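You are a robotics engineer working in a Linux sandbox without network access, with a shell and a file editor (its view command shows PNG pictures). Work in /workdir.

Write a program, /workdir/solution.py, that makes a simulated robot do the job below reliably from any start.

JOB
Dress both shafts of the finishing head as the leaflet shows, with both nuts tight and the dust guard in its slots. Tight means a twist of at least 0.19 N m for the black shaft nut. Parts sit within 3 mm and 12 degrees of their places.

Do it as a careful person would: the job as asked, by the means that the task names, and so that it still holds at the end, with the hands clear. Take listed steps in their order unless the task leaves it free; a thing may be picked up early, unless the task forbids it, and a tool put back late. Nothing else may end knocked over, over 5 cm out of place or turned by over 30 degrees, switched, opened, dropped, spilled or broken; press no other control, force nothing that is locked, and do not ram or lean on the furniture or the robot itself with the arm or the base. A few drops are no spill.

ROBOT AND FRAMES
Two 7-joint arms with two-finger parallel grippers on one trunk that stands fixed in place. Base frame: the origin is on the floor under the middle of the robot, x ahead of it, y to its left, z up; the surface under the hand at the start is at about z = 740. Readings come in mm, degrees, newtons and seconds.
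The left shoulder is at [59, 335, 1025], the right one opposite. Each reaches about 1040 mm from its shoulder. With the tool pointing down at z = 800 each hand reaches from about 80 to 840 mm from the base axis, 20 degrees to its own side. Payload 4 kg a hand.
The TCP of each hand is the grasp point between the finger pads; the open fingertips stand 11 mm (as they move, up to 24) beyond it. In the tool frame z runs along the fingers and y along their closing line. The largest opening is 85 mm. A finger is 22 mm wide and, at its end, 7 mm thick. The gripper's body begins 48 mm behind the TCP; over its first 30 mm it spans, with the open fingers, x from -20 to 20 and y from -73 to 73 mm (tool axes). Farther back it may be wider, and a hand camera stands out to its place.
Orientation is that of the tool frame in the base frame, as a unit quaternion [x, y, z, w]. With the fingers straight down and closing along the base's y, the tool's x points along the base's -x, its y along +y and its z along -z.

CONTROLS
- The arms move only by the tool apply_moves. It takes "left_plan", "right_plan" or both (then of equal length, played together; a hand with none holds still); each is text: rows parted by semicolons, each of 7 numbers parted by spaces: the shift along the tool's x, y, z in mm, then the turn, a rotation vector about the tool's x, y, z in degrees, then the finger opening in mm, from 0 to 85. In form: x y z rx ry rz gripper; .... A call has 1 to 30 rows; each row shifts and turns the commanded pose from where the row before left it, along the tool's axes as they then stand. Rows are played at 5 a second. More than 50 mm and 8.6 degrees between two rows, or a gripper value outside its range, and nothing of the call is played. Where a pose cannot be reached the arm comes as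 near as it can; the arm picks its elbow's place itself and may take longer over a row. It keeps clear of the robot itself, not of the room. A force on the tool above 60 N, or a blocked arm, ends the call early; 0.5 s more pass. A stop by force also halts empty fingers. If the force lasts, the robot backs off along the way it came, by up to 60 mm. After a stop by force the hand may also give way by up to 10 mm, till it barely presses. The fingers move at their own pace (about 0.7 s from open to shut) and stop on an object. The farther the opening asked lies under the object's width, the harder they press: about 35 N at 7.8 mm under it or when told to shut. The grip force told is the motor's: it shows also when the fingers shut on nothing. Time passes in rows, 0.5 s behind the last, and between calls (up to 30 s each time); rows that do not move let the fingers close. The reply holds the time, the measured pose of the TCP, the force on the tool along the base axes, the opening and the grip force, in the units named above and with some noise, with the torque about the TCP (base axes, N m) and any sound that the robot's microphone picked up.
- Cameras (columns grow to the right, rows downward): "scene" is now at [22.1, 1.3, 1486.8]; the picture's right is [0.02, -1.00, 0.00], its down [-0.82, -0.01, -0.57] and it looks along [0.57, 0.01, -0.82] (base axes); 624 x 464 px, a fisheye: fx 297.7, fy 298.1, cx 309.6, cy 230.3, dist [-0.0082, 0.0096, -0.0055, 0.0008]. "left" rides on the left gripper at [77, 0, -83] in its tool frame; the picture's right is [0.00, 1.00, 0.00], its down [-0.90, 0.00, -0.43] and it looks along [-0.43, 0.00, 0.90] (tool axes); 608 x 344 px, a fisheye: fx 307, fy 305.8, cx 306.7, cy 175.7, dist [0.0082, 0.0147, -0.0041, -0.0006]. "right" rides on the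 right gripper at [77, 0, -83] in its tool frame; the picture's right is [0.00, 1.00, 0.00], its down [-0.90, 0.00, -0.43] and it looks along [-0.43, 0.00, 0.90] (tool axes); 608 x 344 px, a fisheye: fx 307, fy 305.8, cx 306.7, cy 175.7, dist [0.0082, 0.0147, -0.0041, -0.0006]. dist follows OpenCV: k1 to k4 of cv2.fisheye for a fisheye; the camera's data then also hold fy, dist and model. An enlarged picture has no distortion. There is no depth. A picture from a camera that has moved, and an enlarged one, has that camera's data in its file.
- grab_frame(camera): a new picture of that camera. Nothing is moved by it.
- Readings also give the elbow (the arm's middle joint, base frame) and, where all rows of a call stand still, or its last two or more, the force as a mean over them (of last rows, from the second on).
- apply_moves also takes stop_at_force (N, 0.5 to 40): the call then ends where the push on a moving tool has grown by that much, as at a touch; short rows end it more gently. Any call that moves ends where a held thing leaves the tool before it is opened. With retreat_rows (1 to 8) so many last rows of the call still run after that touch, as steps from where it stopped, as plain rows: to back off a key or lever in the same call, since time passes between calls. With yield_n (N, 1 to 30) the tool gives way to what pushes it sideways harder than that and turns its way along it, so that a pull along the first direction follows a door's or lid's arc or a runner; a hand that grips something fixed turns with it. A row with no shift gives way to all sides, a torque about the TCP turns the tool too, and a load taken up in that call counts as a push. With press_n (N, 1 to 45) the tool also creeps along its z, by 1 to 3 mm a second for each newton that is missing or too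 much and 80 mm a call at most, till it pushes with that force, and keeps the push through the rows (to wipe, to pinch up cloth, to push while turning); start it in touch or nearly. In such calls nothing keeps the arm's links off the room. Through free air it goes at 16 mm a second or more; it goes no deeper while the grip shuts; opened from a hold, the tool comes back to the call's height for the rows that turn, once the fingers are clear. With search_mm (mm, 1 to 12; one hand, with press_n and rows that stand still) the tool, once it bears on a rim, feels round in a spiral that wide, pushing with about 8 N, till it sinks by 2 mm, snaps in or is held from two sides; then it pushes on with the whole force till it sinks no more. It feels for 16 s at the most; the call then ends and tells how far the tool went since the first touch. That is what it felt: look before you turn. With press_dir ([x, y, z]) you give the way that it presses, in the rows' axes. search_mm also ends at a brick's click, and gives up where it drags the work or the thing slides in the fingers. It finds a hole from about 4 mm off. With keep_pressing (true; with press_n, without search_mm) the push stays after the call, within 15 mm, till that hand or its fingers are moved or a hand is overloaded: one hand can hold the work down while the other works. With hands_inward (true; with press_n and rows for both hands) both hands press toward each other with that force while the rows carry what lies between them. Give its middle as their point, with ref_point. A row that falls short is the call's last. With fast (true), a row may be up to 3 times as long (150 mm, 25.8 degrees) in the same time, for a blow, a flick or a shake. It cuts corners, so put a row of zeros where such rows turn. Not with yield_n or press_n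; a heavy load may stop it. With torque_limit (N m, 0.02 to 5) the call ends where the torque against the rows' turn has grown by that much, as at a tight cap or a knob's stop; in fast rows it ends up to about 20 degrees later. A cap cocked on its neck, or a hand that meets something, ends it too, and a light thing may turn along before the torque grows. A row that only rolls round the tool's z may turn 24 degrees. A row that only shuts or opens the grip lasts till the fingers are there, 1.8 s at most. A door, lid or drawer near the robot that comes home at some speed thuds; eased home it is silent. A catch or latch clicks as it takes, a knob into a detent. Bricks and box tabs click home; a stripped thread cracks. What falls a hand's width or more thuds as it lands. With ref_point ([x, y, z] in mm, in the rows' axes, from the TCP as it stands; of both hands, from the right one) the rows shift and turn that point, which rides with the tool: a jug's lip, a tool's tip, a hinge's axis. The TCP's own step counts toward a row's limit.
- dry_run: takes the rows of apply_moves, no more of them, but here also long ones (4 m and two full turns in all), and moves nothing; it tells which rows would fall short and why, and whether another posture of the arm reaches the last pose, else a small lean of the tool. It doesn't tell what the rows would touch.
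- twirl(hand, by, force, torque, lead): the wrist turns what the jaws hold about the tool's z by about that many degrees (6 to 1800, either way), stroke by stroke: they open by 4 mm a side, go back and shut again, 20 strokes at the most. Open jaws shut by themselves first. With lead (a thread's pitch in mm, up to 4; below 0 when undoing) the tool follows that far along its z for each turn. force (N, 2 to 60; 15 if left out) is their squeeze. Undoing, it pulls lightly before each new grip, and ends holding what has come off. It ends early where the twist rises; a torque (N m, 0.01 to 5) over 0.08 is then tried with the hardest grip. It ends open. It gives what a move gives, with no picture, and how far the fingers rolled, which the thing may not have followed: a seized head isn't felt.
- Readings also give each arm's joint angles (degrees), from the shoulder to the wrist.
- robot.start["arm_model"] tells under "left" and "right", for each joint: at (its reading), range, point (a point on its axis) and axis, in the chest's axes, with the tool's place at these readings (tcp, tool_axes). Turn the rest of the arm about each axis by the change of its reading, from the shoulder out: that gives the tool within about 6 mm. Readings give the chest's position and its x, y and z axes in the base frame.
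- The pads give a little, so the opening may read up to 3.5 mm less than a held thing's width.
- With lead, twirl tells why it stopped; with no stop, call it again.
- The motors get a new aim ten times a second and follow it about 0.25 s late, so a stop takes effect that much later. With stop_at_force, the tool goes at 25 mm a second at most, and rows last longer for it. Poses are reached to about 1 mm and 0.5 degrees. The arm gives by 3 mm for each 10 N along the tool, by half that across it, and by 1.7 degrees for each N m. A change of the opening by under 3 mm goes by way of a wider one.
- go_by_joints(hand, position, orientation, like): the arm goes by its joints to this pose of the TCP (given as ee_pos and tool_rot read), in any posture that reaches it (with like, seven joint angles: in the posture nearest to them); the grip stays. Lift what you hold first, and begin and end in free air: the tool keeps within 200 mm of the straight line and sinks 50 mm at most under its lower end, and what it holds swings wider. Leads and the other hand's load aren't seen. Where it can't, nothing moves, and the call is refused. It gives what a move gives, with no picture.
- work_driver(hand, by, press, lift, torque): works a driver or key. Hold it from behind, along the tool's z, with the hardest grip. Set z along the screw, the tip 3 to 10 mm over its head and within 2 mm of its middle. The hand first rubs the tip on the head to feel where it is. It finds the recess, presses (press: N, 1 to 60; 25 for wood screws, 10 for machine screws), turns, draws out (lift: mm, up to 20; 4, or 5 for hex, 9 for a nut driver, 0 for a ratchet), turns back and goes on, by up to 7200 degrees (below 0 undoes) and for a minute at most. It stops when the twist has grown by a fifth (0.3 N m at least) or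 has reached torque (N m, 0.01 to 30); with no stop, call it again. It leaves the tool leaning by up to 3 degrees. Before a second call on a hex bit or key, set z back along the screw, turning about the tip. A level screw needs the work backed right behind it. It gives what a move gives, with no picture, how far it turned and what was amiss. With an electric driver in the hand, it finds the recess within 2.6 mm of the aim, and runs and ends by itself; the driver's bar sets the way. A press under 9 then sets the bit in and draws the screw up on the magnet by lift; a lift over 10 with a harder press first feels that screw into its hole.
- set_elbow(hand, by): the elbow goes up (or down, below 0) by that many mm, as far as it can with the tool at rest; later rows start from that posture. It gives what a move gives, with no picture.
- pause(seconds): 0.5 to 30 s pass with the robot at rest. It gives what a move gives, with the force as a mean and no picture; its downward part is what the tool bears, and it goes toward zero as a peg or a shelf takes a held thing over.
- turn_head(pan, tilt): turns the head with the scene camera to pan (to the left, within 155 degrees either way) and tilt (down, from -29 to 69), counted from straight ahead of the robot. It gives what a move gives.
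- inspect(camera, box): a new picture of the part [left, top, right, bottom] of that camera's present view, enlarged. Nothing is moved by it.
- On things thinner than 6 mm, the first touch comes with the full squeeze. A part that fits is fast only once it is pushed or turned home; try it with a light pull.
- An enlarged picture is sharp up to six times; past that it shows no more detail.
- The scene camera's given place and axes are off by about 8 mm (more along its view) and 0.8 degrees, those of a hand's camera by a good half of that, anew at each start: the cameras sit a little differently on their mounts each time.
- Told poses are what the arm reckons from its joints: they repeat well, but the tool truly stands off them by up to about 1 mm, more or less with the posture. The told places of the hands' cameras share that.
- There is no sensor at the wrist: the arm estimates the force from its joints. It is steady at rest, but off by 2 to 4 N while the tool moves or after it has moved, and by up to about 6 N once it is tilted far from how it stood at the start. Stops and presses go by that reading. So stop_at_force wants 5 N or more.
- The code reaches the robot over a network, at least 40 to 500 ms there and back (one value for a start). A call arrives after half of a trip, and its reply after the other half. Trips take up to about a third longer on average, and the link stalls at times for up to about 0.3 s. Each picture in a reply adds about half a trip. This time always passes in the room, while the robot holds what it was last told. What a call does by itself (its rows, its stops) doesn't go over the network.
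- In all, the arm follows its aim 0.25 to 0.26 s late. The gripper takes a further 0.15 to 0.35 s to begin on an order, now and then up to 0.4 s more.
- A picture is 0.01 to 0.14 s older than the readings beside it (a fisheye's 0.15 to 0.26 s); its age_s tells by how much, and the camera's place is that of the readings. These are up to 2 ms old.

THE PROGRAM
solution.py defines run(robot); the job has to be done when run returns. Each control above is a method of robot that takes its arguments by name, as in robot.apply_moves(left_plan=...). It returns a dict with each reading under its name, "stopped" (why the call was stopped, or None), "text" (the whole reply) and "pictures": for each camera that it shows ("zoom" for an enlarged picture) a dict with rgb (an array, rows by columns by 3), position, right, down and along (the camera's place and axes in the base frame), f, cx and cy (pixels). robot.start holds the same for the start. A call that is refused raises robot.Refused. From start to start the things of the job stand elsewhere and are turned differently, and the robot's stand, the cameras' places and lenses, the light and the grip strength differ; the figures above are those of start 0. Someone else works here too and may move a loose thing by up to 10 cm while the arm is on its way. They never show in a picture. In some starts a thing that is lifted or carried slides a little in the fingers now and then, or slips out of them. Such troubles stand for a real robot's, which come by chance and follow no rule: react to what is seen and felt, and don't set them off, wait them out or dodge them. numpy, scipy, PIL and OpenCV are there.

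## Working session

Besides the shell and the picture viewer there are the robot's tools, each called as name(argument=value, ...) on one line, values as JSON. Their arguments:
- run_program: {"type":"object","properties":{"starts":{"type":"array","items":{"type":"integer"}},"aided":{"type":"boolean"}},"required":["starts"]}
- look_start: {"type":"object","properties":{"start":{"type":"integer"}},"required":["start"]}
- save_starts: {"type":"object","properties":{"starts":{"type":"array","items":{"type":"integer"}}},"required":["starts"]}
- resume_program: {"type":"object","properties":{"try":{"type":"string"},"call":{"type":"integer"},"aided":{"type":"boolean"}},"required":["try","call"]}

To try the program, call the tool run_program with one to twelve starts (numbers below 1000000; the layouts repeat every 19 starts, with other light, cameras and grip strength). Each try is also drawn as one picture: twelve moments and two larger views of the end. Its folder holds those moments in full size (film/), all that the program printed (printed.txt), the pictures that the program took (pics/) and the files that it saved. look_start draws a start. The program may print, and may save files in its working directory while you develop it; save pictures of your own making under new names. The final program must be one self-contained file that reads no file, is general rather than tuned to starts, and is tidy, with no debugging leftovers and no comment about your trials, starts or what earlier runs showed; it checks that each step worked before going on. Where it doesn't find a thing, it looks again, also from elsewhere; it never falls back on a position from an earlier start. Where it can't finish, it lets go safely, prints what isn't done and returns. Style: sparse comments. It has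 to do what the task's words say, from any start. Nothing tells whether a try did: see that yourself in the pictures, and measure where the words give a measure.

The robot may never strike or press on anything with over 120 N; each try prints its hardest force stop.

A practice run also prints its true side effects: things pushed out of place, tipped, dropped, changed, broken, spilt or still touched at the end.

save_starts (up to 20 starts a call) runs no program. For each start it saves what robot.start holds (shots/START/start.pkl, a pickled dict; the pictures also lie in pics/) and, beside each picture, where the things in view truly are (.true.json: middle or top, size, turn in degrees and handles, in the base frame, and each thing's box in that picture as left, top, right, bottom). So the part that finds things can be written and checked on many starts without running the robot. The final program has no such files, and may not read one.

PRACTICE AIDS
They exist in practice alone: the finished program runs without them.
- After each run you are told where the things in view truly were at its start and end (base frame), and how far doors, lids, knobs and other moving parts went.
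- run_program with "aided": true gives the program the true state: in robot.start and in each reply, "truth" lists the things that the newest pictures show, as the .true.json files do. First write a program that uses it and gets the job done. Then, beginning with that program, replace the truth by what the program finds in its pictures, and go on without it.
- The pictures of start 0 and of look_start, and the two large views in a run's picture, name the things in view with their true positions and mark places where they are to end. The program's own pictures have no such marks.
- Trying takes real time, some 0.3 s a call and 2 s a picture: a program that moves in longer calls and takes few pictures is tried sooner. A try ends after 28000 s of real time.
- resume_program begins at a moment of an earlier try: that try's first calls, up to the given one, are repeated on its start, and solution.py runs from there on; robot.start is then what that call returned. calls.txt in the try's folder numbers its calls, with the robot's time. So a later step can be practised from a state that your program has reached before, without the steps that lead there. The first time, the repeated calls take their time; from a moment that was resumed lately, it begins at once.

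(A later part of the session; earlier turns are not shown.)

```bash
cd /workdir; wc -l src/*.py; ls dev runs; cat dev/build.sh
```

```text
  126 src/a_geom.py
  219 src/b_models.py
  229 src/c_fit.py
  315 src/d_arm.py
  272 src/e_bench.py
  328 src/f_plan.py
  186 src/g_job.py
  310 src/h_job.py
 1985 total
dev:
base.py
build.sh
ed.py
gfit.py
handgeo.py
headgeo.py
hops.py
kin.py
lay.py
leaf.pkl
lg.sh
lib.py
mock.py
mockall.sh
mont.py
partgeo.py
scene_reg.pkl
sheet.py
stats.py
sv.py
t1.py
t10.py
t11.py
t12.py
t13.py
t14.py
t15.py
t16.py
t17.py
t18.py
t19.py
t2.py
t20.py
t21.py
t3.py
t30.py
t31.py
t32.py
t33.py
t4.py
t5.py
t6.py
t7.py
t8.py
t9.py
tri.py
x1.py
x2.py
x3.py
x4.py
x5.py
x6.py
xd.py
xh.py
xs.py

runs:
002_start1
003_start0
004_start0
005_start3
006_start4
007_start4
008_start3
009_start3
010_start3
011_start3
012_start3
013_start3
014_start4
014_start5
015_start0
015_start1
015_start10
015_start2
015_start3
015_start6
015_start7
015_start8
015_start9
016_start2
016_start7
017_start0
017_start2
017_start3
017_start4
017_start7
018_start3
018_start7
019_start2
019_start7
020_start17
020_start7
021_start0
021_start11
021_start14
021_start17
021_start3
021_start4
022_start3
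023_start3
024_start0
024_start3
024_start30
024_start36
025_start12
025_start15
025_start4
025_start5
026_start5
027_start5
027_start6
027_start8
027_start9
#!/bin/bash
# build.sh [extra dev files]: concatenates the sources into solution.py
cd /workdir; cat src/[a-z]_*.py "$@" > solution.py; python3 -m py_compile solution.py && wc -l solution.py
```

```bash
cd /workdir; cat src/f_plan.py
```

```text
# ---------------------------------------------------------------- planning

HOVER = 22
HEADINGS = range(0, 360, 10)
LEANS = {40: 0, 55: 0.3, 20: 0.8, 70: 0.8, 0: 1.2, 90: 2}       # with what each costs
SPARE = 10                          # how much wider than a part the fingers open
FLIP = rot([180, 0, 0])


@dataclass
class Load:
    kind: Kind
    held: Pose                      # the part in the tool's frame
    inverted: bool = False          # taken upside down, to be stood on its edge

    def points(self):
        return np.c_[self.held.out(self.kind.hull), np.zeros(len(self.kind.hull))]


@dataclass
class Plan:
    cost: float
    arm: Arm
    part: Part
    load: Load
    approach: list                  # tool poses from well above down to the grip
    goal: Pose                      # where the part is let go
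    relay: bool                     # only set down, for a better grip


def grip_pose(kind, lean):
    """The tool in the frame of an upright part; a leaning hand lets the shaft pass beside its palm."""
    axes = attitude(0, lean)
    ahead = -PAD_HALF * max(0, 1 - lean / 30) + 8 * max(0, lean - 60) / 30
    low = 4 if kind is NUT else max(kind.grip_floor + 1, kind.height - 22)
    return Pose([ahead, 0, low] - axes @ [-PAD_HALF, 0, finger_tip(2 * kind.grip_radius)], axes)


def shaft(side, z):
    return Pose([0, SIDES[side] * SHAFT_Y, z])


def tip(side):
    return SQUARE_TOP[side] + STUD


def cheapest_first(candidates, extra):
    """Yield (cost, item) in order of a first cost plus what extra(item) adds, working out few of those."""
    known = []
    for bound, item in sorted((c for c in candidates if c[0] < np.inf), key=lambda c: c[0]) + [(np.inf, None)]:
        known.sort(key=lambda c: -c[0])
        while known and known[-1][0] <= bound:
            yield known.pop()
        if item is not None and (cost := bound + extra(item)) < np.inf:
            known.append((cost, item))


class Planner:
    def __init__(self, bench):
        self.bench = bench
        self.pulled = []            # where each earlier pull began, and its shift

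    def clear(self, ways, shape, skip):
        """Whether straight legs keep wide of everything; an upright leg may pass closer."""
        for a, b in zip(ways, ways[1:]):
            room = self.bench.clearance([a, *between(a, [b], 20, 6)], shape, skip, 16)
            upright = np.hypot(*(a.p - b.p)[:2]) < 1 and a.gap(b)[1] < 1
            if room.min() < (min(room[0], room[-1], 3) - 0.5 if upright else 14):
                return False
        return True

    def exits(self, arm, pose, level, shape, skip):
        """Clear ways from a pose up to a level, each as a list of waypoints."""
        high = lifted(pose, level)
        inward = unit((arm.shoulder - pose.p) * [1, 1, 0])
        inward *= np.sign(np.linalg.norm(high.out(WRIST) - arm.shoulder) - 500)
        ways = [[high]] + [[pose.shifted(first * UP), high.shifted(aside * inward + 20 * UP)]
                           for first, aside in ((40, 80), (40, 160), (100, 120), (10, 160))]
        return (way for way in ways if arm.strain(way[-1]) < np.inf and self.clear([pose, *way], shape, skip))

    def route(self, arm, goals, shape, skip=None):
        """Straight legs from where the arm is to the first goal, leaving it able to pass the others; or None."""
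        def options(pose):
            return [[], [pose.shifted(60 * UP)], *islice(self.exits(arm, pose, TRAVEL_Z, shape, skip), 2)]

        start, entries = arm.aim, options(goals[0])
        routes = [[start, *first, *last[::-1], goals[0]] for first in options(start) for last in entries]
        routes.sort(key=lambda ways: sum(a.gap(b)[0] + 2 * a.gap(b)[1] + 40 for a, b in zip(ways, ways[1:])))
        for ways in islice((ways for ways in routes if self.clear(ways, shape, skip)), 4):
            if arm.follow(arm.joints, start, ways[1:] + goals[1:]) is not None:
                return ways[1:]
        return None

    def descents(self, arm, goals, shape, skip=None):
        """Postures high over the first goal from which the arm gets through them all, each with the legs down."""
        for way in self.exits(arm, goals[0], HOP_Z, shape, skip):
            for posture in arm.chain.postures(arm.frame @ way[-1], arm.joints):
                if arm.follow(posture, way[-1], way[-2::-1] + goals) is not None:
                    yield posture, way[::-1] + goals[:1]

    def sights(self, arm, target, radius, distance, slants, taken=(), skip=None):
        """Tool poses from which the camera sees target at a slant in this range, unlike the views taken."""
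        lens, candidates = arm.lens @ arm.mount, []
        heading = bearing(arm.aim.axes[:, 1]) + 90
        for turn, lean, pitch, farther in grid(range(-180, 180, 20), range(0, 76, 15), [-8, 0, 12], [0, 60]):
            axes = attitude(heading + turn, lean)
            pose = Pose(target - axes @ lens.out(rot([pitch, 0, 0]) @ [0, 0, distance + farther]), axes)
            ray = pose.out(lens.p) - target
            if all(angle_between(ray, view.camera.p - target) > 22 for view in taken):
                slant = angle_between(ray, UP)
                cost = abs(slant - np.clip(slant, *slants)) / 4 + abs(pitch) / 30 + farther / 40
                candidates.append((cost + arm.strain(pose) + arm.aim.gap(pose)[1] / 90, pose))

        def crowding(pose):
            if self.bench.clearance([pose], arm.shape(), cap=16)[0] < 15:
                return np.inf
            shares = np.linspace(0, 1, 12)[:, None]
            ray = np.c_[target + shares * (pose.out(lens.p) - target), radius * (1 - shares)]
            ray = ray[ray[:, 2] - ray[:, 3] > target[2]]
            return max(0, -self.bench.clearance([Pose()], ray, skip, cap=1)[0]) / 3

        return (pose for _, pose in cheapest_first(candidates, crowding))

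    def approach(self, pick):
        """From well above down to a grip, with the part staying midway between the fingers."""
        y = pick.axes[:, 1]
        back = unit(UP - y * y[2])
        return [pick.shifted(30 * back + 35 * UP), pick.shifted(30 * back), pick]

    def picks(self, arm, part, lean):
        """Each grip on a part at this lean: (first cost, (heading, load, approach))."""
        kind, found = part.kind, []
        inverted = kind is NUT and part.pose.z[2] < -0.4
        for face in [part.pose] + [part.pose @ Pose(kind.height * UP, FLIP)] * (kind.reversible or inverted):
            for heading in HEADINGS:
                grip = spin(heading) @ grip_pose(kind, lean)
                pick = face @ grip
                if face.z[2] < -0.4 or abs(pick.axes[2, 1]) > 0.6 or pick.axes[2, 0] < -0.6:
                    continue
                approach = self.approach(pick)
                cost = max(arm.strain(pick), arm.strain(approach[0])) + 3 * abs(pick.axes[2, 1])
                cost += sum(2 * max(0, 1 - pick.gap(failed)[1] / 45) for failed in part.failed)
                found.append((cost + LEANS[lean], (heading, Load(kind, grip.inv(), inverted), approach)))
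        return found

    def crowding(self, part, approach):
        width = 2 * part.kind.grip_radius
        poses = [approach[-1], *between(approach[-1], approach[-2::-1], 11, 9)]
        room = self.bench.clearance(poses, hand_points(min(85, width + SPARE)), part, 8)
        shut = self.bench.clearance(poses[:1], finger_points(width), part, 8)[0]
        return np.inf if min(room.min(), shut) < 0.2 else (8 - room[1:].min()) / 3

    def depth(self, load, side, turn):
        """How low the hand can take a part on a shaft."""
        if load.kind is NUT:
            return self.bench.seat(side) + THREAD - 1
        levels = np.r_[np.arange(tip(side) + HOVER, self.bench.seat(side) + 4, -9), self.bench.seat(side) + 1.5]
        poses = [shaft(side, z) @ spin(turn) @ load.held.inv() for z in levels]
        room = self.bench.clearance(poses, hand_points(min(85, 2 * load.kind.grip_radius + SPARE)), cap=3)
        return levels[max(0, np.argmax(np.r_[room, 0] < 1) - 1)]

    def on_shaft(self, arm, load, side, turns):
        """Poses to let a part go at on a shaft: (cost, pose), the best first."""
        seat, depths = self.bench.seat(side), {}

        def drop(turn):
            depths[turn] = self.depth(load, side, turn)
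            return (depths[turn] - seat) / 20 if depths[turn] < min(seat + 60, tip(side) - 5) else np.inf

        candidates = [(max(arm.strain(shaft(side, z) @ spin(turn) @ load.held.inv())
                           for z in (seat, tip(side) + HOVER)), turn) for turn in turns]
        return ((cost, shaft(side, depths[turn]) @ spin(turn)) for cost, turn in cheapest_first(candidates, drop))

    def on_board(self, arm, load, side, skip=None):
        """Poses to set a part down at, on a free patch of the board near its shaft."""
        kind = load.kind
        spots = grid(range(-120, 101, 20), range(-300, 301, 20), [0])
        spots = spots[(abs(spots[:, :2] - [-10, 0]) < np.array([135, 345]) - kind.radius).all(1)]
        ring = np.c_[circle(kind.radius - 3, 24, 12)[:, :3], np.zeros(12)]
        ring = np.vstack([ring, ring - [0, 0, 18, 0]])
        room = self.bench.clearance([Pose(spot) for spot in spots], ring[:12], skip, 24)
        room[self.bench.clearance([Pose(spot) for spot in spots], ring[12:], skip, 6) < 5.9] = 0
        costs = (24 - room) / 4 + np.linalg.norm(spots - shaft(side, 0).p, axis=1) / 150
        stance = Pose(axes=rot(-90 * load.inverted * load.held.axes[1]))
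        stance = stance.shifted((1 - stance.out(kind.hull)[:, 2].min()) * UP)
        poses = [(costs[k], Pose(spots[k]) @ spin(turn) @ stance)
                 for k in np.argsort(costs)[:25] if room[k] > 8 for turn in range(0, 360, 30)]
        candidates = [(cost + arm.strain(pose @ load.held.inv()), pose) for cost, pose in poses]

        def crowding(pose):
            poses = [pose.shifted(z * UP) @ load.held.inv() for z in (0, 8, 20, 40)]
            room = self.bench.clearance(poses, hand_points(min(85, 2 * kind.grip_radius + SPARE)), skip, 8)
            return np.inf if room.min() < 0.2 else (8 - room[1:].min()) / 3

        return cheapest_first(candidates, crowding)

    def plans(self, arms, parts, side, relay):
        """Ways to take one of these parts to a shaft, or to the board, the best first."""
        goals = {}

        def goal(arm, part, lean, heading, load):
            """The best end for a grip, shared between grips that differ by the part's symmetry."""
            period = 10 if part.kind.bore or relay else 90
            key = arm, lean, heading % period, load.inverted
            if key not in goals:
                plain = Load(part.kind, (spin(heading % period) @ grip_pose(part.kind, lean)).inv(), load.inverted)
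                ends = (self.on_board(arm, plain, side, part) if relay else
                        self.on_shaft(arm, plain, side, range(0, 360, period)))
                cost, pose = next(ends, (np.inf, Pose()))
                goals[key] = cost, pose @ plain.held.inv()
            return goals[key][0], goals[key][1] @ load.held

        def extra(item):
            arm, part, lean, heading, load, approach = item
            cost = np.inf if load.inverted and not relay else goal(arm, part, lean, heading, load)[0]
            return cost + self.crowding(part, approach) if cost < np.inf else cost

        leans = [0] if parts[0].kind is NUT and not relay else LEANS
        candidates = [(cost + len(part.failed) + (part.credit < 0.3), (arm, part, lean, *pick))
                      for arm in arms for part in parts for lean in leans for cost, pick in self.picks(arm, part, lean)]
        for cost, (arm, part, lean, heading, load, approach) in cheapest_first(candidates, extra):
            yield Plan(cost, arm, part, load, approach, goal(arm, part, lean, heading, load)[1], relay)

    def workable(self, plan, side):
        """Whether the arm has a posture for each end of a plan."""
        hand = hand_points(min(85, 2 * plan.part.kind.grip_radius + SPARE))
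        end = plan.goal @ plan.load.held.inv()
        hover = end.shifted(UP * (50 if plan.relay else tip(side) + HOVER - plan.goal.p[2]))
        return (any(self.descents(plan.arm, plan.approach, hand)) and
                any(self.descents(plan.arm, [hover, end], np.vstack([hand, plan.load.points()]), plan.part)))

    def plan(self, arms, parts, side):
        """The best workable plan; by way of the board where no grip serves at both ends."""
        for relay in (False, True):
            for plan in islice(self.plans(arms, parts, side, relay), 25):
                if self.workable(plan, side):
                    return plan
        return None

    def hooks(self, arms, part, point):
        """Ways to set a fingertip's corner at a point by a part: (cost, (arm, opening, pose)), the best first."""
        hands, candidates = {opening: hand_points(opening) for opening in (0, 70)}, []
        for heading, lean, roll, opening in grid(HEADINGS, [20, 30, 42, 55], range(-90, 91, 30), list(hands)):
            axes = attitude(heading, lean) @ rot([0, 0, roll])
            across = np.array([-1, 1]) * (opening / 2 + 7.5)
            ends = grid([-PAD_HALF, PAD_HALF], across, [finger_tip(opening)]) @ axes.T
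            lowest = ends[ends[:, 2] < ends[:, 2].min() + 1]
            if np.ptp(lowest, axis=0).max() < 16:
                pose = Pose(point - lowest.mean(0), axes)
                candidates += [(max(arm.strain(pose.shifted(60 * UP)), arm.strain(pose)) + abs(lean - 42) / 25
                                + (len(lowest) > 1) + opening / 70, (arm, opening, pose)) for arm in arms]

        def crowding(item):
            _, opening, pose = item
            room = self.bench.clearance([pose.shifted(z * UP) for z in range(0, 61, 15)], hands[opening], part, 8).min()
            return (8 - room) / 2 if room > 1 else np.inf

        return cheapest_first(candidates, crowding)

    def pulls(self, arms, part, side):
        """Shifts that slide a part to where it can be gripped: (cost, shift), the best first."""
        start, middle = part.pose, part.middle
        floor = floor_height(start.out(part.kind.hull)).min()
        ring = np.c_[circle(part.kind.radius - 4, 0, 12)[:, :3], np.zeros(12)]

        def worth(pull):
            path = [Pose([*(middle + share * pull)[:2], floor + 6]) for share in np.linspace(0.3, 1, 6)]
            end = path[-1].p
            near_edge = box_distance(end[:2], TABLE[0][:2], TABLE[1][:2]) > -40
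            rolls = part.on_edge and abs(unit(pull) @ start.z) < 0.95
            if near_edge or rolls or self.bench.clearance(path, ring, part, 3).min() < 0:
                return np.inf
            part.pose = Pose([*end[:2], floor_height(end[None])[0]])
            plan = next(self.plans(arms, [part], side, True), None)
            part.pose = start
            return plan.cost / 2 if plan else np.inf

        vain = [pull for origin, pull in self.pulled if np.linalg.norm(origin - middle) < 10]
        pulls = [spin(turn).out([length, 0, 0]) for length in (40, 70, 110) for turn in range(0, 360, 20)]
        return cheapest_first([(np.linalg.norm(pull) / 30 + 3 * sum(angle_between(pull, old) < 35 for old in vain), pull)
                               for pull in pulls], worth)

    def drag(self, arms, part, side):
        """How to pull a part into the open by its hole, or to lay it flat: arm, opening and way; or None."""
        kind, hooks = part.kind, []
        face = part.pose.z * np.sign(part.pose.z[2])
        for _, pull in islice(self.pulls(arms, part, side), 10):
            if part.on_edge:
                point, slope = part.middle + (kind.radius - 5) * UP - (kind.height / 2 + 14) * unit(pull), 0 * UP
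            else:
                point, fall = part.middle + kind.height / 2 * face - 3 * UP, max(0, face @ unit(pull) / face[2])
                slope = 0.6 * kind.radius * (unit(pull) - fall * UP) / max(1, fall)
            if part.on_edge or not hooks:
                hooks = [hook for _, hook in islice(self.hooks(arms, part, point), 40)]
            for arm, opening, pose in hooks:
                hand = hand_points(opening)
                way = [pose.shifted(shift) for shift in (60 * UP, 0, slope, pull + slope[2] * UP, pull + 60 * UP)]
                room = self.bench.clearance(between(pose, way[2:], 12, 9), hand, part, 8)
                if room.min() > 1 and arm.strain(way[-2]) < np.inf and any(self.descents(arm, way, hand)):
                    self.pulled.append((part.middle, pull))
                    return arm, opening, way
        return None

    def guard_plans(self, arms):
        """Grips on the guard's top edge: (cost, (arm, load, the tool's way through to the slots)), the best first."""
        guard, candidates = self.bench.guard, []
        for arm in arms:
            for lean, along, tilt in grid(range(-20, 71, 10), range(-85, 86, 17), [0, 3]):
                axes = attitude(90 * -arm.sign, lean)
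                ends = grid([-PAD_HALF, PAD_HALF], [0], [finger_tip(0)]) @ axes.T
                grip = Pose([0, along, GUARD.height - 22 - ends[:, 2].min()], axes)
                start = Pose(guard.pose.p, rot([0, -tilt, 0]))
                way = [start.shifted(40 * start.z), start, start.shifted(20 * start.z), lifted(SLOTS, SLOT_Z + 10), SLOTS]
                way = [pose @ grip for pose in way]
                cost = max(map(arm.strain, way)) + abs(along) / 20 + abs(lean) / 40 + tilt / 2
                candidates.append((cost, (arm, Load(GUARD, grip.inv()), way)))

        def crowding(item):
            _, load, way = item
            poses = between(way[0], [*way[1:], way[-1].shifted(40 * UP)], 12, 9)
            room = self.bench.clearance(poses, hand_points(2 * GUARD.grip_radius + SPARE), guard, 8).min()
            body = body_points(2 * GUARD.grip_radius)
            room = min(room, (GUARD.distance(load.held.into(body[:, :3])) - body[:, 3]).min())
            return (8 - room) / 3 if room > 0.5 else np.inf

        return cheapest_first(candidates, crowding)
```

```bash
cd /workdir; cat src/g_job.py src/h_job.py
```

```text
# ---------------------------------------------------------------- moving and looking

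# Views of the head for calibrating a hand camera: turn toward the arm's side, lean, place of the camera.
HEAD_VIEWS = [(25, 40, (-20, 30, 330)), (0, 20, (-90, 70, 350)), (-40, 40, (0, 0, 330)), (-75, 30, (-30, 40, 340)),
              (0, 55, (-70, 0, 330)), (50, 30, (0, -20, 340)), (-20, 45, (-40, 50, 340)), (-55, 20, (20, 0, 360)),
              (10, 10, (-40, 30, 370))]
SWEEP = [(170, -110), (170, 110), (110, -290), (110, 290), (-100, -290), (-100, 290), (-130, -100), (-130, 100),
         (0, -190), (0, 190), (260, -250), (0, -420)]


class Worker:
    """Both arms and the head, and what they know of the bench."""

    def __init__(self, robot):
        self.link = Link(robot)
        self.scene = Eye(self.link, 'scene')
        self.arms = [Arm(self.link, side) for side in SIDES]
        self.bench = Bench()
        self.planner = Planner(self.bench)

    def travel(self, arm, ways, skip=None):
        """Bring the hand to the start of one of these ways, in a posture that serves for the rest of it."""
        for other in self.arms:
            if other is not arm:
                self.park(other)
        ways, shape = list(islice(ways, 12)), arm.shape()
        for _ in range(4):
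            for way in ways if arm.load else ways[:3]:
                legs = self.planner.route(arm, way, shape, skip)
                if legs and arm.reaches(legs + way[1:]):
                    return self.arrive(arm, legs)
            descents = (descent for way in ways for descent in islice(self.planner.descents(arm, way, shape, skip), 2))
            refused = []
            for posture, legs in islice(descents, 4):
                self.rise(arm)
                if arm.hop(legs[0], posture):
                    return self.arrive(arm, legs[1:])
                refused.append(posture)
            if not refused:
                break
            arm.unwind(refused[0])
        raise Trouble(f'the {arm.name} arm finds no clear way')

    @staticmethod
    def arrive(arm, legs):
        reply = arm.glide(*legs, speed=0.7 if arm.load else 1)
        arm.rest()
        if reply['stopped'] or arm.pose.gap(legs[-1])[0] > 8:
            raise Trouble(f'the {arm.name} arm did not arrive: {reply["stopped"]}')

    def rise(self, arm):
        for _ in range(4):
            if arm.aim.p[2] > HOP_Z - 5:
                return
            ways = filter(arm.reaches, self.planner.exits(arm, arm.aim, HOP_Z, arm.shape(), None))
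            arm.glide(*next(ways, [lifted(arm.aim, HOP_Z)]), speed=0.7 if arm.load else 1)
        raise Trouble(f'the {arm.name} arm does not get up from the bench')

    def park(self, arm):
        spot = Pose([430, arm.sign * 720, BENCH_Z + HOP_Z + 10], attitude(arm.sign * 45, 25))
        pose, posture = arm.frame.inv() @ spot, arm.chain.postures(spot, np.zeros(7))[0]
        for _ in range(4):
            if arm.parked:
                return
            self.rise(arm)
            if not arm.hop(pose, posture):
                arm.unwind(posture)
            arm.parked = arm.aim.gap(pose)[0] < 150
        raise Trouble(f'the {arm.name} arm finds no way aside')

    def prepare(self):
        """Clear the view, find the head, the leaflet, the guard and the parts, and calibrate the hand cameras."""
        for arm in self.arms:
            arm.glide(lifted(arm.aim, BENCH_Z + HOP_Z + 10))
            self.park(arm)
        self.find_station()
        for arm in self.arms:
            arm.frame = self.scene.frame
        for arm in self.arms:
            self.calibrate(arm)
        self.survey()

    def scene_views(self):
        return [self.scene.look(grid([-220, 230], [y - 190, y + 190], [TABLE_Z])) for y in (230, 0, -230)]

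    def find_station(self):
        for pan, tilt in ((0, 55), (0, 48), (-15, 52), (15, 52), (0, 62)):
            self.link('turn_head', pan=pan, tilt=tilt)
            self.scene.frame = Pose()
            head = find_head(self.scene.glance())
            if head is None:
                continue
            self.link('turn_head', pan=bearing(head), tilt=bearing([np.hypot(*head[:2]) - 20, 733]))
            self.scene.frame = Pose(head)
            self.scene.glance()
            views = self.scene_views()
            found = match(views[1], station_outline, [spin(turn) for turn in (-3, 0, 3)], 60, 0.5)[0]
            found = refine(views, station_outline, found, converge(6, 0.4, 14), (30, 30, 20, 2, 2, 5))
            if np.mean([support(view, station_outline, found) for view in views]) < 0.5:
                continue
            self.scene.frame = self.scene.frame @ found
            guard = find_guard(self.scene.look(CLIPS.out(1.5 * GUARD.hull)), CLIPS, (1, 10, 0.5, 0.5, 5, 1))
            self.bench.guard = Part(GUARD, guard)
            self.bench.leaflet = find_leaflet(self.scene.look(grid([170, 330], [-150, 400], [TABLE_Z, 300])))
            if guard and self.bench.leaflet:
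                return
        raise Trouble('the finishing head, its guard or its leaflet is not to be seen')

    def calibrate(self, arm):
        """Fit the head's place and the camera's mount together to views from several sides."""
        views, out = [], bearing(-arm.shoulder)
        arm.frame = Pose(arm.frame.p, rot([0, 0, bearing(arm.frame.axes[:, 0])]))
        for turn, lean, place in HEAD_VIEWS:
            axes = attitude(out + arm.sign * turn, lean)
            try:
                self.travel(arm, [[Pose(np.multiply(place, [1, arm.sign, 1]) - axes @ arm.lens.p, axes)]])
            except Trouble:
                continue
            views.append(arm.look(np.vstack([grid([-25, 70], [-95, 95], [30]), grid([-12, 12], [-80, 80], [190])])))
            for seed in views if len(views) >= 5 else []:
                head, good = fit_head(views, seed)
                if good >= 5 or good == 4 and len(views) > 6:
                    arm.frame, arm.mount = arm.frame @ head, seed.mount
                    return
        raise Trouble(f'the {arm.name} hand camera does not make out the finishing head')

    def survey(self):
        for arm in self.arms:
            self.park(arm)
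        self.scene.glance()
        for view in self.scene_views():
            self.bench.survey(view)

    def vantage(self, arm, target, radius, distance, slants, taken=(), skip=None):
        """Bring the hand's camera to where it sees target."""
        self.travel(arm, ([pose] for pose in self.planner.sights(arm, target, radius, distance, slants, taken, skip)))

    def nearest_arm(self, point):
        """The arm that reaches a point with the least strain."""
        def strain(arm):
            out = bearing(point - arm.shoulder)
            return min(arm.strain(Pose(point + 80 * UP, attitude(out + turn, 35))) for turn in range(-90, 91, 30))
        return min(self.arms, key=lambda arm: strain(arm) + 0.3 * arm.parked)

    def search(self, kind):
        """Look from the head, then with the hands from place to place, till a part of this kind is found."""
        def found():
            return any(part.credit > 0.4 for part in self.bench.loose(kind))

        self.survey()
        for x, y in SWEEP:
            if found():
                return
            spot = np.array([x, y, 0.0])
            arm = self.nearest_arm(spot)
            try:
                self.vantage(arm, spot, 50, 250, (0, 20))
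            except Trouble:
                continue
            self.bench.survey(arm.look_at(spot, 150))
        if not found():
            raise Trouble(f'no {kind.name} is to be found')

    def examine(self, arm, part):
        """Look at a part and its neighbours, then at the part from a second side; the part as it now lies."""
        kind, arm.opening = part.kind, 85
        self.vantage(arm, part.middle, kind.radius, 230, (20, 35), skip=part)
        views = [arm.look_at(part.middle, 120)]
        seen = [other for other in self.bench.survey(views[0]) if other.kind is kind]
        if seen and part not in seen:
            part = min(seen, key=lambda other: np.linalg.norm(other.middle - part.middle))
        self.vantage(arm, part.middle, kind.radius, 150 + kind.radius, (0, 25), views, part)
        views.append(arm.look_at(part.middle, kind.radius + 35))
        credit, pose = identify(views, colour_mask(views[1], kind), kind, part.middle, 22, 0.6)
        if credit < 0.4:
            if part in self.bench.parts:
                self.bench.parts.remove(part)
            raise Trouble(f'the {kind.name} is not where it was')
        flat = angle_between(pose.z, UP) < 1
        part.credit, pose = settle(views, kind, pose, FLAT_SLACK if flat else (4, 4, 4, 20, 20, 20))
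        part.pose = grounded(kind, pose)
        if part not in self.bench.parts:
            self.bench.parts.append(part)
        return part


# ---------------------------------------------------------------- the job

TIGHT = 0.32                        # N m
GUARD_OPENING = 36
SQUEEZE = 10                        # how far under a part's width the fingers are told to close


class Job(Worker):
    def __init__(self, robot):
        super().__init__(robot)
        self.left = [f'the {kind.name} on the {side} shaft' for step in STEPS for side, kind in zip(SIDES, step)]
        self.left.append('the dust guard in its slots')
        self.offered = False        # whether the part in turn may be on its shaft

    def work(self):
        self.prepare()
        for step in STEPS:
            for side, kind in zip(SIDES, step):
                self.persist(self.fit, kind, side)
        self.persist(self.fit_guard)

    def persist(self, task, *arguments):
        """Try a task till it reports that it is done."""
        troubles = []
        for _ in range(16):
            try:
                if task(*arguments):
                    self.left.pop(0)
                    return
            except Trouble as trouble:
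                troubles.append(str(trouble))
                self.free_hands()
                if troubles.count(troubles[-1]) > 4:
                    raise
        raise Trouble('it took too many attempts')

    def fit(self, kind, side):
        """Make one move toward getting a part onto a shaft; whether it is now in its place."""
        seat = shaft(side, self.bench.seat(side))
        pose = self.inspect_shaft(kind, side) if self.offered else None
        if pose and kind is NUT:
            self.tighten(side, pose.p[2])
        elif pose is None or pose.p[2] > seat.p[2] + 3:
            self.offered = pose is not None
            self.bring(self.bench.note(kind, pose, 1) if pose else self.choose(kind, side), side)
            return False
        self.bench.stacks[side].append(Part(kind, seat))
        self.offered = False
        return True

    def bring(self, part, side):
        plan = self.planner.plan(self.arms, [part], side)
        if plan is None:
            return self.drag(part, side)
        self.pick(plan)
        if plan.relay:
            self.set_down(plan.arm, side)
        else:
            self.offered = True
            self.thread(plan.arm, side)

    def choose(self, kind, side):
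        """Find the handiest part of this kind, or one that was dropped, and look at it closely."""
        if not self.bench.loose(kind):
            self.search(kind)
        parts = [part for part in self.bench.loose(kind) if part.dropped] or self.bench.loose(kind)
        plan = self.planner.plan(self.arms, parts, side)
        part = plan.part if plan else parts[0]
        return self.examine(plan.arm if plan else self.nearest_arm(part.middle), part)

    def drag(self, part, side):
        plan = self.planner.drag(self.arms, part, side)
        if plan is None:
            raise Trouble(f'the {part.kind.name} cannot be gripped where it lies')
        arm, arm.opening, way = plan
        self.travel(arm, [way])
        arm.glide(way[1].shifted(12 * UP), speed=0.6)
        arm.feel(way[1].shifted(-5 * UP), 5)
        arm.glide(arm.aim.shifted(1.5 * UP))
        for start, end in zip(way[1:3], way[2:4]):
            arm.feel(arm.aim.shifted(end.p - start.p), 12)
        arm.glide(arm.aim.shifted(60 * UP), speed=0.6)
        part.pose = part.pose.shifted(way[3].p - way[1].p)

    def pick(self, plan):
        arm, part, (above, near, grip) = plan.arm, plan.part, plan.approach
        width = 2 * part.kind.grip_radius
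        arm.opening = min(85, width + SPARE)
        part.failed.append(grip)
        self.travel(arm, [plan.approach])
        arm.glide(near)
        if arm.feel(grip, 9) and arm.pose.gap(grip)[0] > 2.5:
            arm.glide(near, above)
            raise Trouble(f'the fingers met something on the way to the {part.kind.name}')
        arm.grip(width - SQUEEZE)
        if not arm.holds(width):
            arm.grip(width + SPARE)
            arm.glide(near, above)
            raise Trouble(f'the fingers missed the {part.kind.name}')
        self.bench.parts.remove(part)
        arm.load = plan.load
        arm.glide(near, speed=0.3)
        arm.glide(above, speed=0.5)
        self.check_hold(arm, part.middle)

    def check_hold(self, arm, below=None):
        """Raise if the load has gone; it is then expected on the bench below."""
        kind = arm.load.kind
        if not arm.holds(2 * kind.grip_radius):
            below = arm.pose.p * [1, 1, 0] if below is None else below
            arm.load = None
            arm.grip(2 * kind.grip_radius + SPARE)
            self.bench.note(kind, Pose([*below[:2], 0]), 0.2).dropped = True
            raise Trouble(f'the {kind.name} slipped out of the fingers')

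    def carry(self, arm, ways):
        """Bring the load to the start of one of these ways, so that the hand can follow the rest of it."""
        try:
            self.travel(arm, ([pose @ arm.load.held.inv() for pose in way] for way in ways))
        finally:
            self.check_hold(arm)

    def regard_load(self, arm):
        """See how the load sits in the fingers."""
        kind, expected = arm.load.kind, arm.pose @ arm.load.held
        view = arm.look_at(expected.out(kind.middle), kind.radius + 14)
        fit, pose = find_held(view, kind, expected)
        self.check_hold(arm)
        if fit < 0.4:
            raise Trouble(f'the {kind.name} sits askew in the fingers')
        arm.load = Load(kind, arm.pose.inv() @ pose)

    def hover(self, arm, side):
        turns = range(0, 360, 10 if arm.load.kind.bore else 90)
        goals = self.planner.on_shaft(arm, arm.load, side, turns)
        self.carry(arm, ([lifted(goal, tip(side) + HOVER), goal] for _, goal in goals))

    def align(self, arm, side):
        """Set the load true to the shaft, just over its tip; returns the load's pose there."""
        self.regard_load(arm)
        kind, seen = arm.load.kind, arm.pose @ arm.load.held
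        turn = bearing(seen.axes[:, 0] - np.cross(UP, seen.axes[:, 1]))
        start = shaft(side, tip(side) + 8) @ spin(turn if kind.bore else 90 * round(turn / 90))
        poses = [pose @ arm.load.held.inv() for pose in (lifted(start, tip(side) + HOVER), start)]
        if arm.follow(arm.joints, arm.aim, poses) is None:
            raise Trouble(f'the {kind.name} has turned too far in the fingers')
        arm.glide(*poses, speed=0.5)
        return start

    def thread(self, arm, side):
        """Slide the load down a shaft, a nut to the start of its thread, and let it go."""
        kind = arm.load.kind
        self.hover(arm, side)
        for _ in range(4):
            low = self.planner.depth(arm.load, side, bearing(self.align(arm, side).axes[:, 0]))
            enough = low + 3.5 if kind is NUT else max(low + 1, min(low + 8, SQUARE_TOP[side] - 1.5))
            for force in (8, 12):
                if arm.level > low + 1.5 and arm.feel(arm.aim.shifted((low - arm.level) * UP), force):
                    if force < 12 and arm.level > enough:
                        arm.wiggle(7, 2.5)
            self.check_hold(arm)
            up = arm.aim.shifted((tip(side) + HOVER - arm.level) * UP)
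            if arm.level < enough:
                arm.grip(2 * kind.grip_radius + SPARE)
                arm.load = None
                arm.glide(up, speed=0.7)
                return
            arm.glide(up, speed=0.4)
            arm.rest()
        raise Trouble(f'the {kind.name} does not go down the {side} shaft')

    def inspect_shaft(self, kind, side):
        """The pose of a part of this kind above a shaft's stack, or None."""
        seat, views = shaft(side, self.bench.seat(side)), []
        arm = self.nearest_arm(seat.p)
        arm.opening = 85
        for _ in range(3):
            distance = max(190, tip(side) - seat.p[2] + 130)
            self.vantage(arm, seat.out(kind.middle), kind.radius / 2, distance, (28, 45), views)
            span = np.array([-1, 1]) * max(kind.radius, 40)
            views.append(arm.look(seat.out(grid(span, span, [0, 50 if not views else tip(side) - seat.p[2] + 40]))))
            fit, pose = find_on_shaft(views[-1], kind, seat, tip(side))
            if fit > 0.5:
                return pose
        return None

    def tighten(self, side, level):
        """Twirl the nut at this level down its stud till it is tight."""
        grip, seat = grip_pose(NUT, 0), shaft(side, self.bench.seat(side))
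        ways = [[shaft(side, z) @ spin(turn) @ grip for z in (tip(side) + HOVER, level)] for turn in HEADINGS]
        arm = min(self.arms, key=lambda arm: min(arm.strain(way[0]) for way in ways) + 0.5 * arm.parked)
        arm.opening = 2 * NUT.radius + 18
        self.travel(arm, sorted(ways, key=lambda way: arm.strain(way[0])))
        try:
            for _ in range(8):
                arm.glide(shaft(side, level) @ spin(bearing(arm.aim.axes[:, 0])) @ grip, speed=0.4)
                tight = 'torque asked for' in arm.twirl(720, TIGHT)
                arm.grip(arm.opening)
                fit, pose = find_on_shaft(arm.look_at(seat.p + 14 * UP, 40), NUT, seat, tip(side))
                if fit < 0.45:
                    break
                level = pose.p[2]
                if tight and level < seat.p[2] + 3.5:
                    return
                if tight:
                    arm.twirl(-180, 2 * TIGHT)
                    arm.grip(arm.opening)
        finally:
            arm.glide(lifted(arm.aim, tip(side) + HOVER + grip.p[2]))
        raise Trouble(f'the nut does not come tight on the {side} shaft')

    def set_down(self, arm, side):
        """Put the load on a free patch of the board."""
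        kind = arm.load.kind
        self.carry(arm, ([goal.shifted(49 * UP), goal] for _, goal in self.planner.on_board(arm, arm.load, side)))
        arm.glide(arm.aim.shifted(-35 * UP), speed=0.6)
        arm.feel(arm.aim.shifted(-16 * UP), 7)
        self.bench.note(kind, arm.pose @ arm.load.held, 0.5)
        arm.grip(2 * kind.grip_radius + SPARE)
        arm.load = None
        arm.glide(arm.aim.shifted(60 * UP))

    def free_hands(self):
        """Put down what a hand still holds."""
        for arm in self.arms:
            if arm.load and arm.load.kind is GUARD:
                self.stand_guard(arm, CLIPS)
            elif arm.load:
                self.set_down(arm, 'left' if arm.pose.p[1] > 0 else 'right')

    def finish(self):
        self.free_hands()
        for arm in self.arms:
            self.park(arm)

    def see_guard(self, guess, slack, arm=None):
        """Find the guard in the scene camera, past the shafts and the hand that holds it."""
        view = self.scene.look(guess.out(GUARD.middle + 1.3 * (GUARD.hull - GUARD.middle)))
        for hull in self.bench.shaft_hulls() + [corners(HOUSING)]:
            view.paint(view.open, hull)
        for *point, radius in hand_points(arm.opening) if arm else []:
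            view.paint(view.open, arm.pose.out(point) + (radius + 5) * circle(1, 0, 8)[:, :3] @ view.camera.axes.T)
        return find_guard(view, guess, slack)

    def fit_guard(self):
        """Move the guard from where it stands to its slots; whether it was found there."""
        for arm in self.arms:
            self.park(arm)
        guard = self.bench.guard
        for guess in (guard.pose, SLOTS, CLIPS):
            if pose := self.see_guard(guess, (0.5, 10, 10, 3, 3, 0.5)):
                guard.pose = pose
                break
        else:
            raise Trouble('the dust guard is not to be seen')
        if np.linalg.norm(guard.pose.out(GUARD.hull) - SLOTS.out(GUARD.hull), axis=1)[:4].max() < 3:
            return True
        self.stand_guard(self.take_guard(), SLOTS)
        return False

    def take_guard(self):
        hand = hand_points(GUARD_OPENING)
        for _, (arm, load, way) in islice(self.planner.guard_plans(self.arms), 25):
            if any(self.planner.descents(arm, way, hand)):
                break
        else:
            raise Trouble('the dust guard is out of reach')
        arm.opening = GUARD_OPENING
        self.travel(arm, [way])
        if arm.feel(way[1], 7) and arm.pose.gap(way[1])[0] > 3:
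            arm.glide(way[0])
            raise Trouble('the fingers met something on the way to the dust guard')
        arm.grip(0)
        if arm.reading('width') < 1:
            arm.grip(GUARD_OPENING)
            arm.glide(way[0])
            raise Trouble('the fingers missed the dust guard')
        arm.load = load
        arm.glide(way[2], speed=0.2)
        return arm

    def stand_guard(self, arm, place):
        """Lower the held guard with its tabs into the slots or the clips, and let go."""
        for _ in range(4):
            arm.glide(lifted(place, SLOT_Z + 10) @ arm.load.held.inv(), speed=0.3)
            arm.rest()
            if seen := self.see_guard(arm.pose @ arm.load.held, (0.3, 10, 5, 3, 0.2, 0.2), arm):
                arm.load = Load(GUARD, arm.pose.inv() @ seen)
            arm.glide(lifted(place, SLOT_Z + 6) @ arm.load.held.inv(), speed=0.3)
            if arm.feel(place.shifted(-UP) @ arm.load.held.inv(), 6) and arm.level > place.p[2] + 3:
                arm.wiggle(8, 3)
            if arm.level < place.p[2] + 3:
                break
        else:
            raise Trouble('the dust guard does not go into its slots')
        arm.grip(2 * GUARD.grip_radius + SPARE)
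        arm.load, self.bench.guard.pose = None, place
        arm.glide(arm.aim.shifted(40 * UP), speed=0.5)


def run(robot):
    job = Job(robot)
    for stage in (job.work, job.finish):
        try:
            stage()
        except Trouble as trouble:
            print(f'Stopped because {trouble}.')
    print('Not done: ' + '; '.join(job.left) + '.' if job.left else 'The finishing head is dressed.')
```

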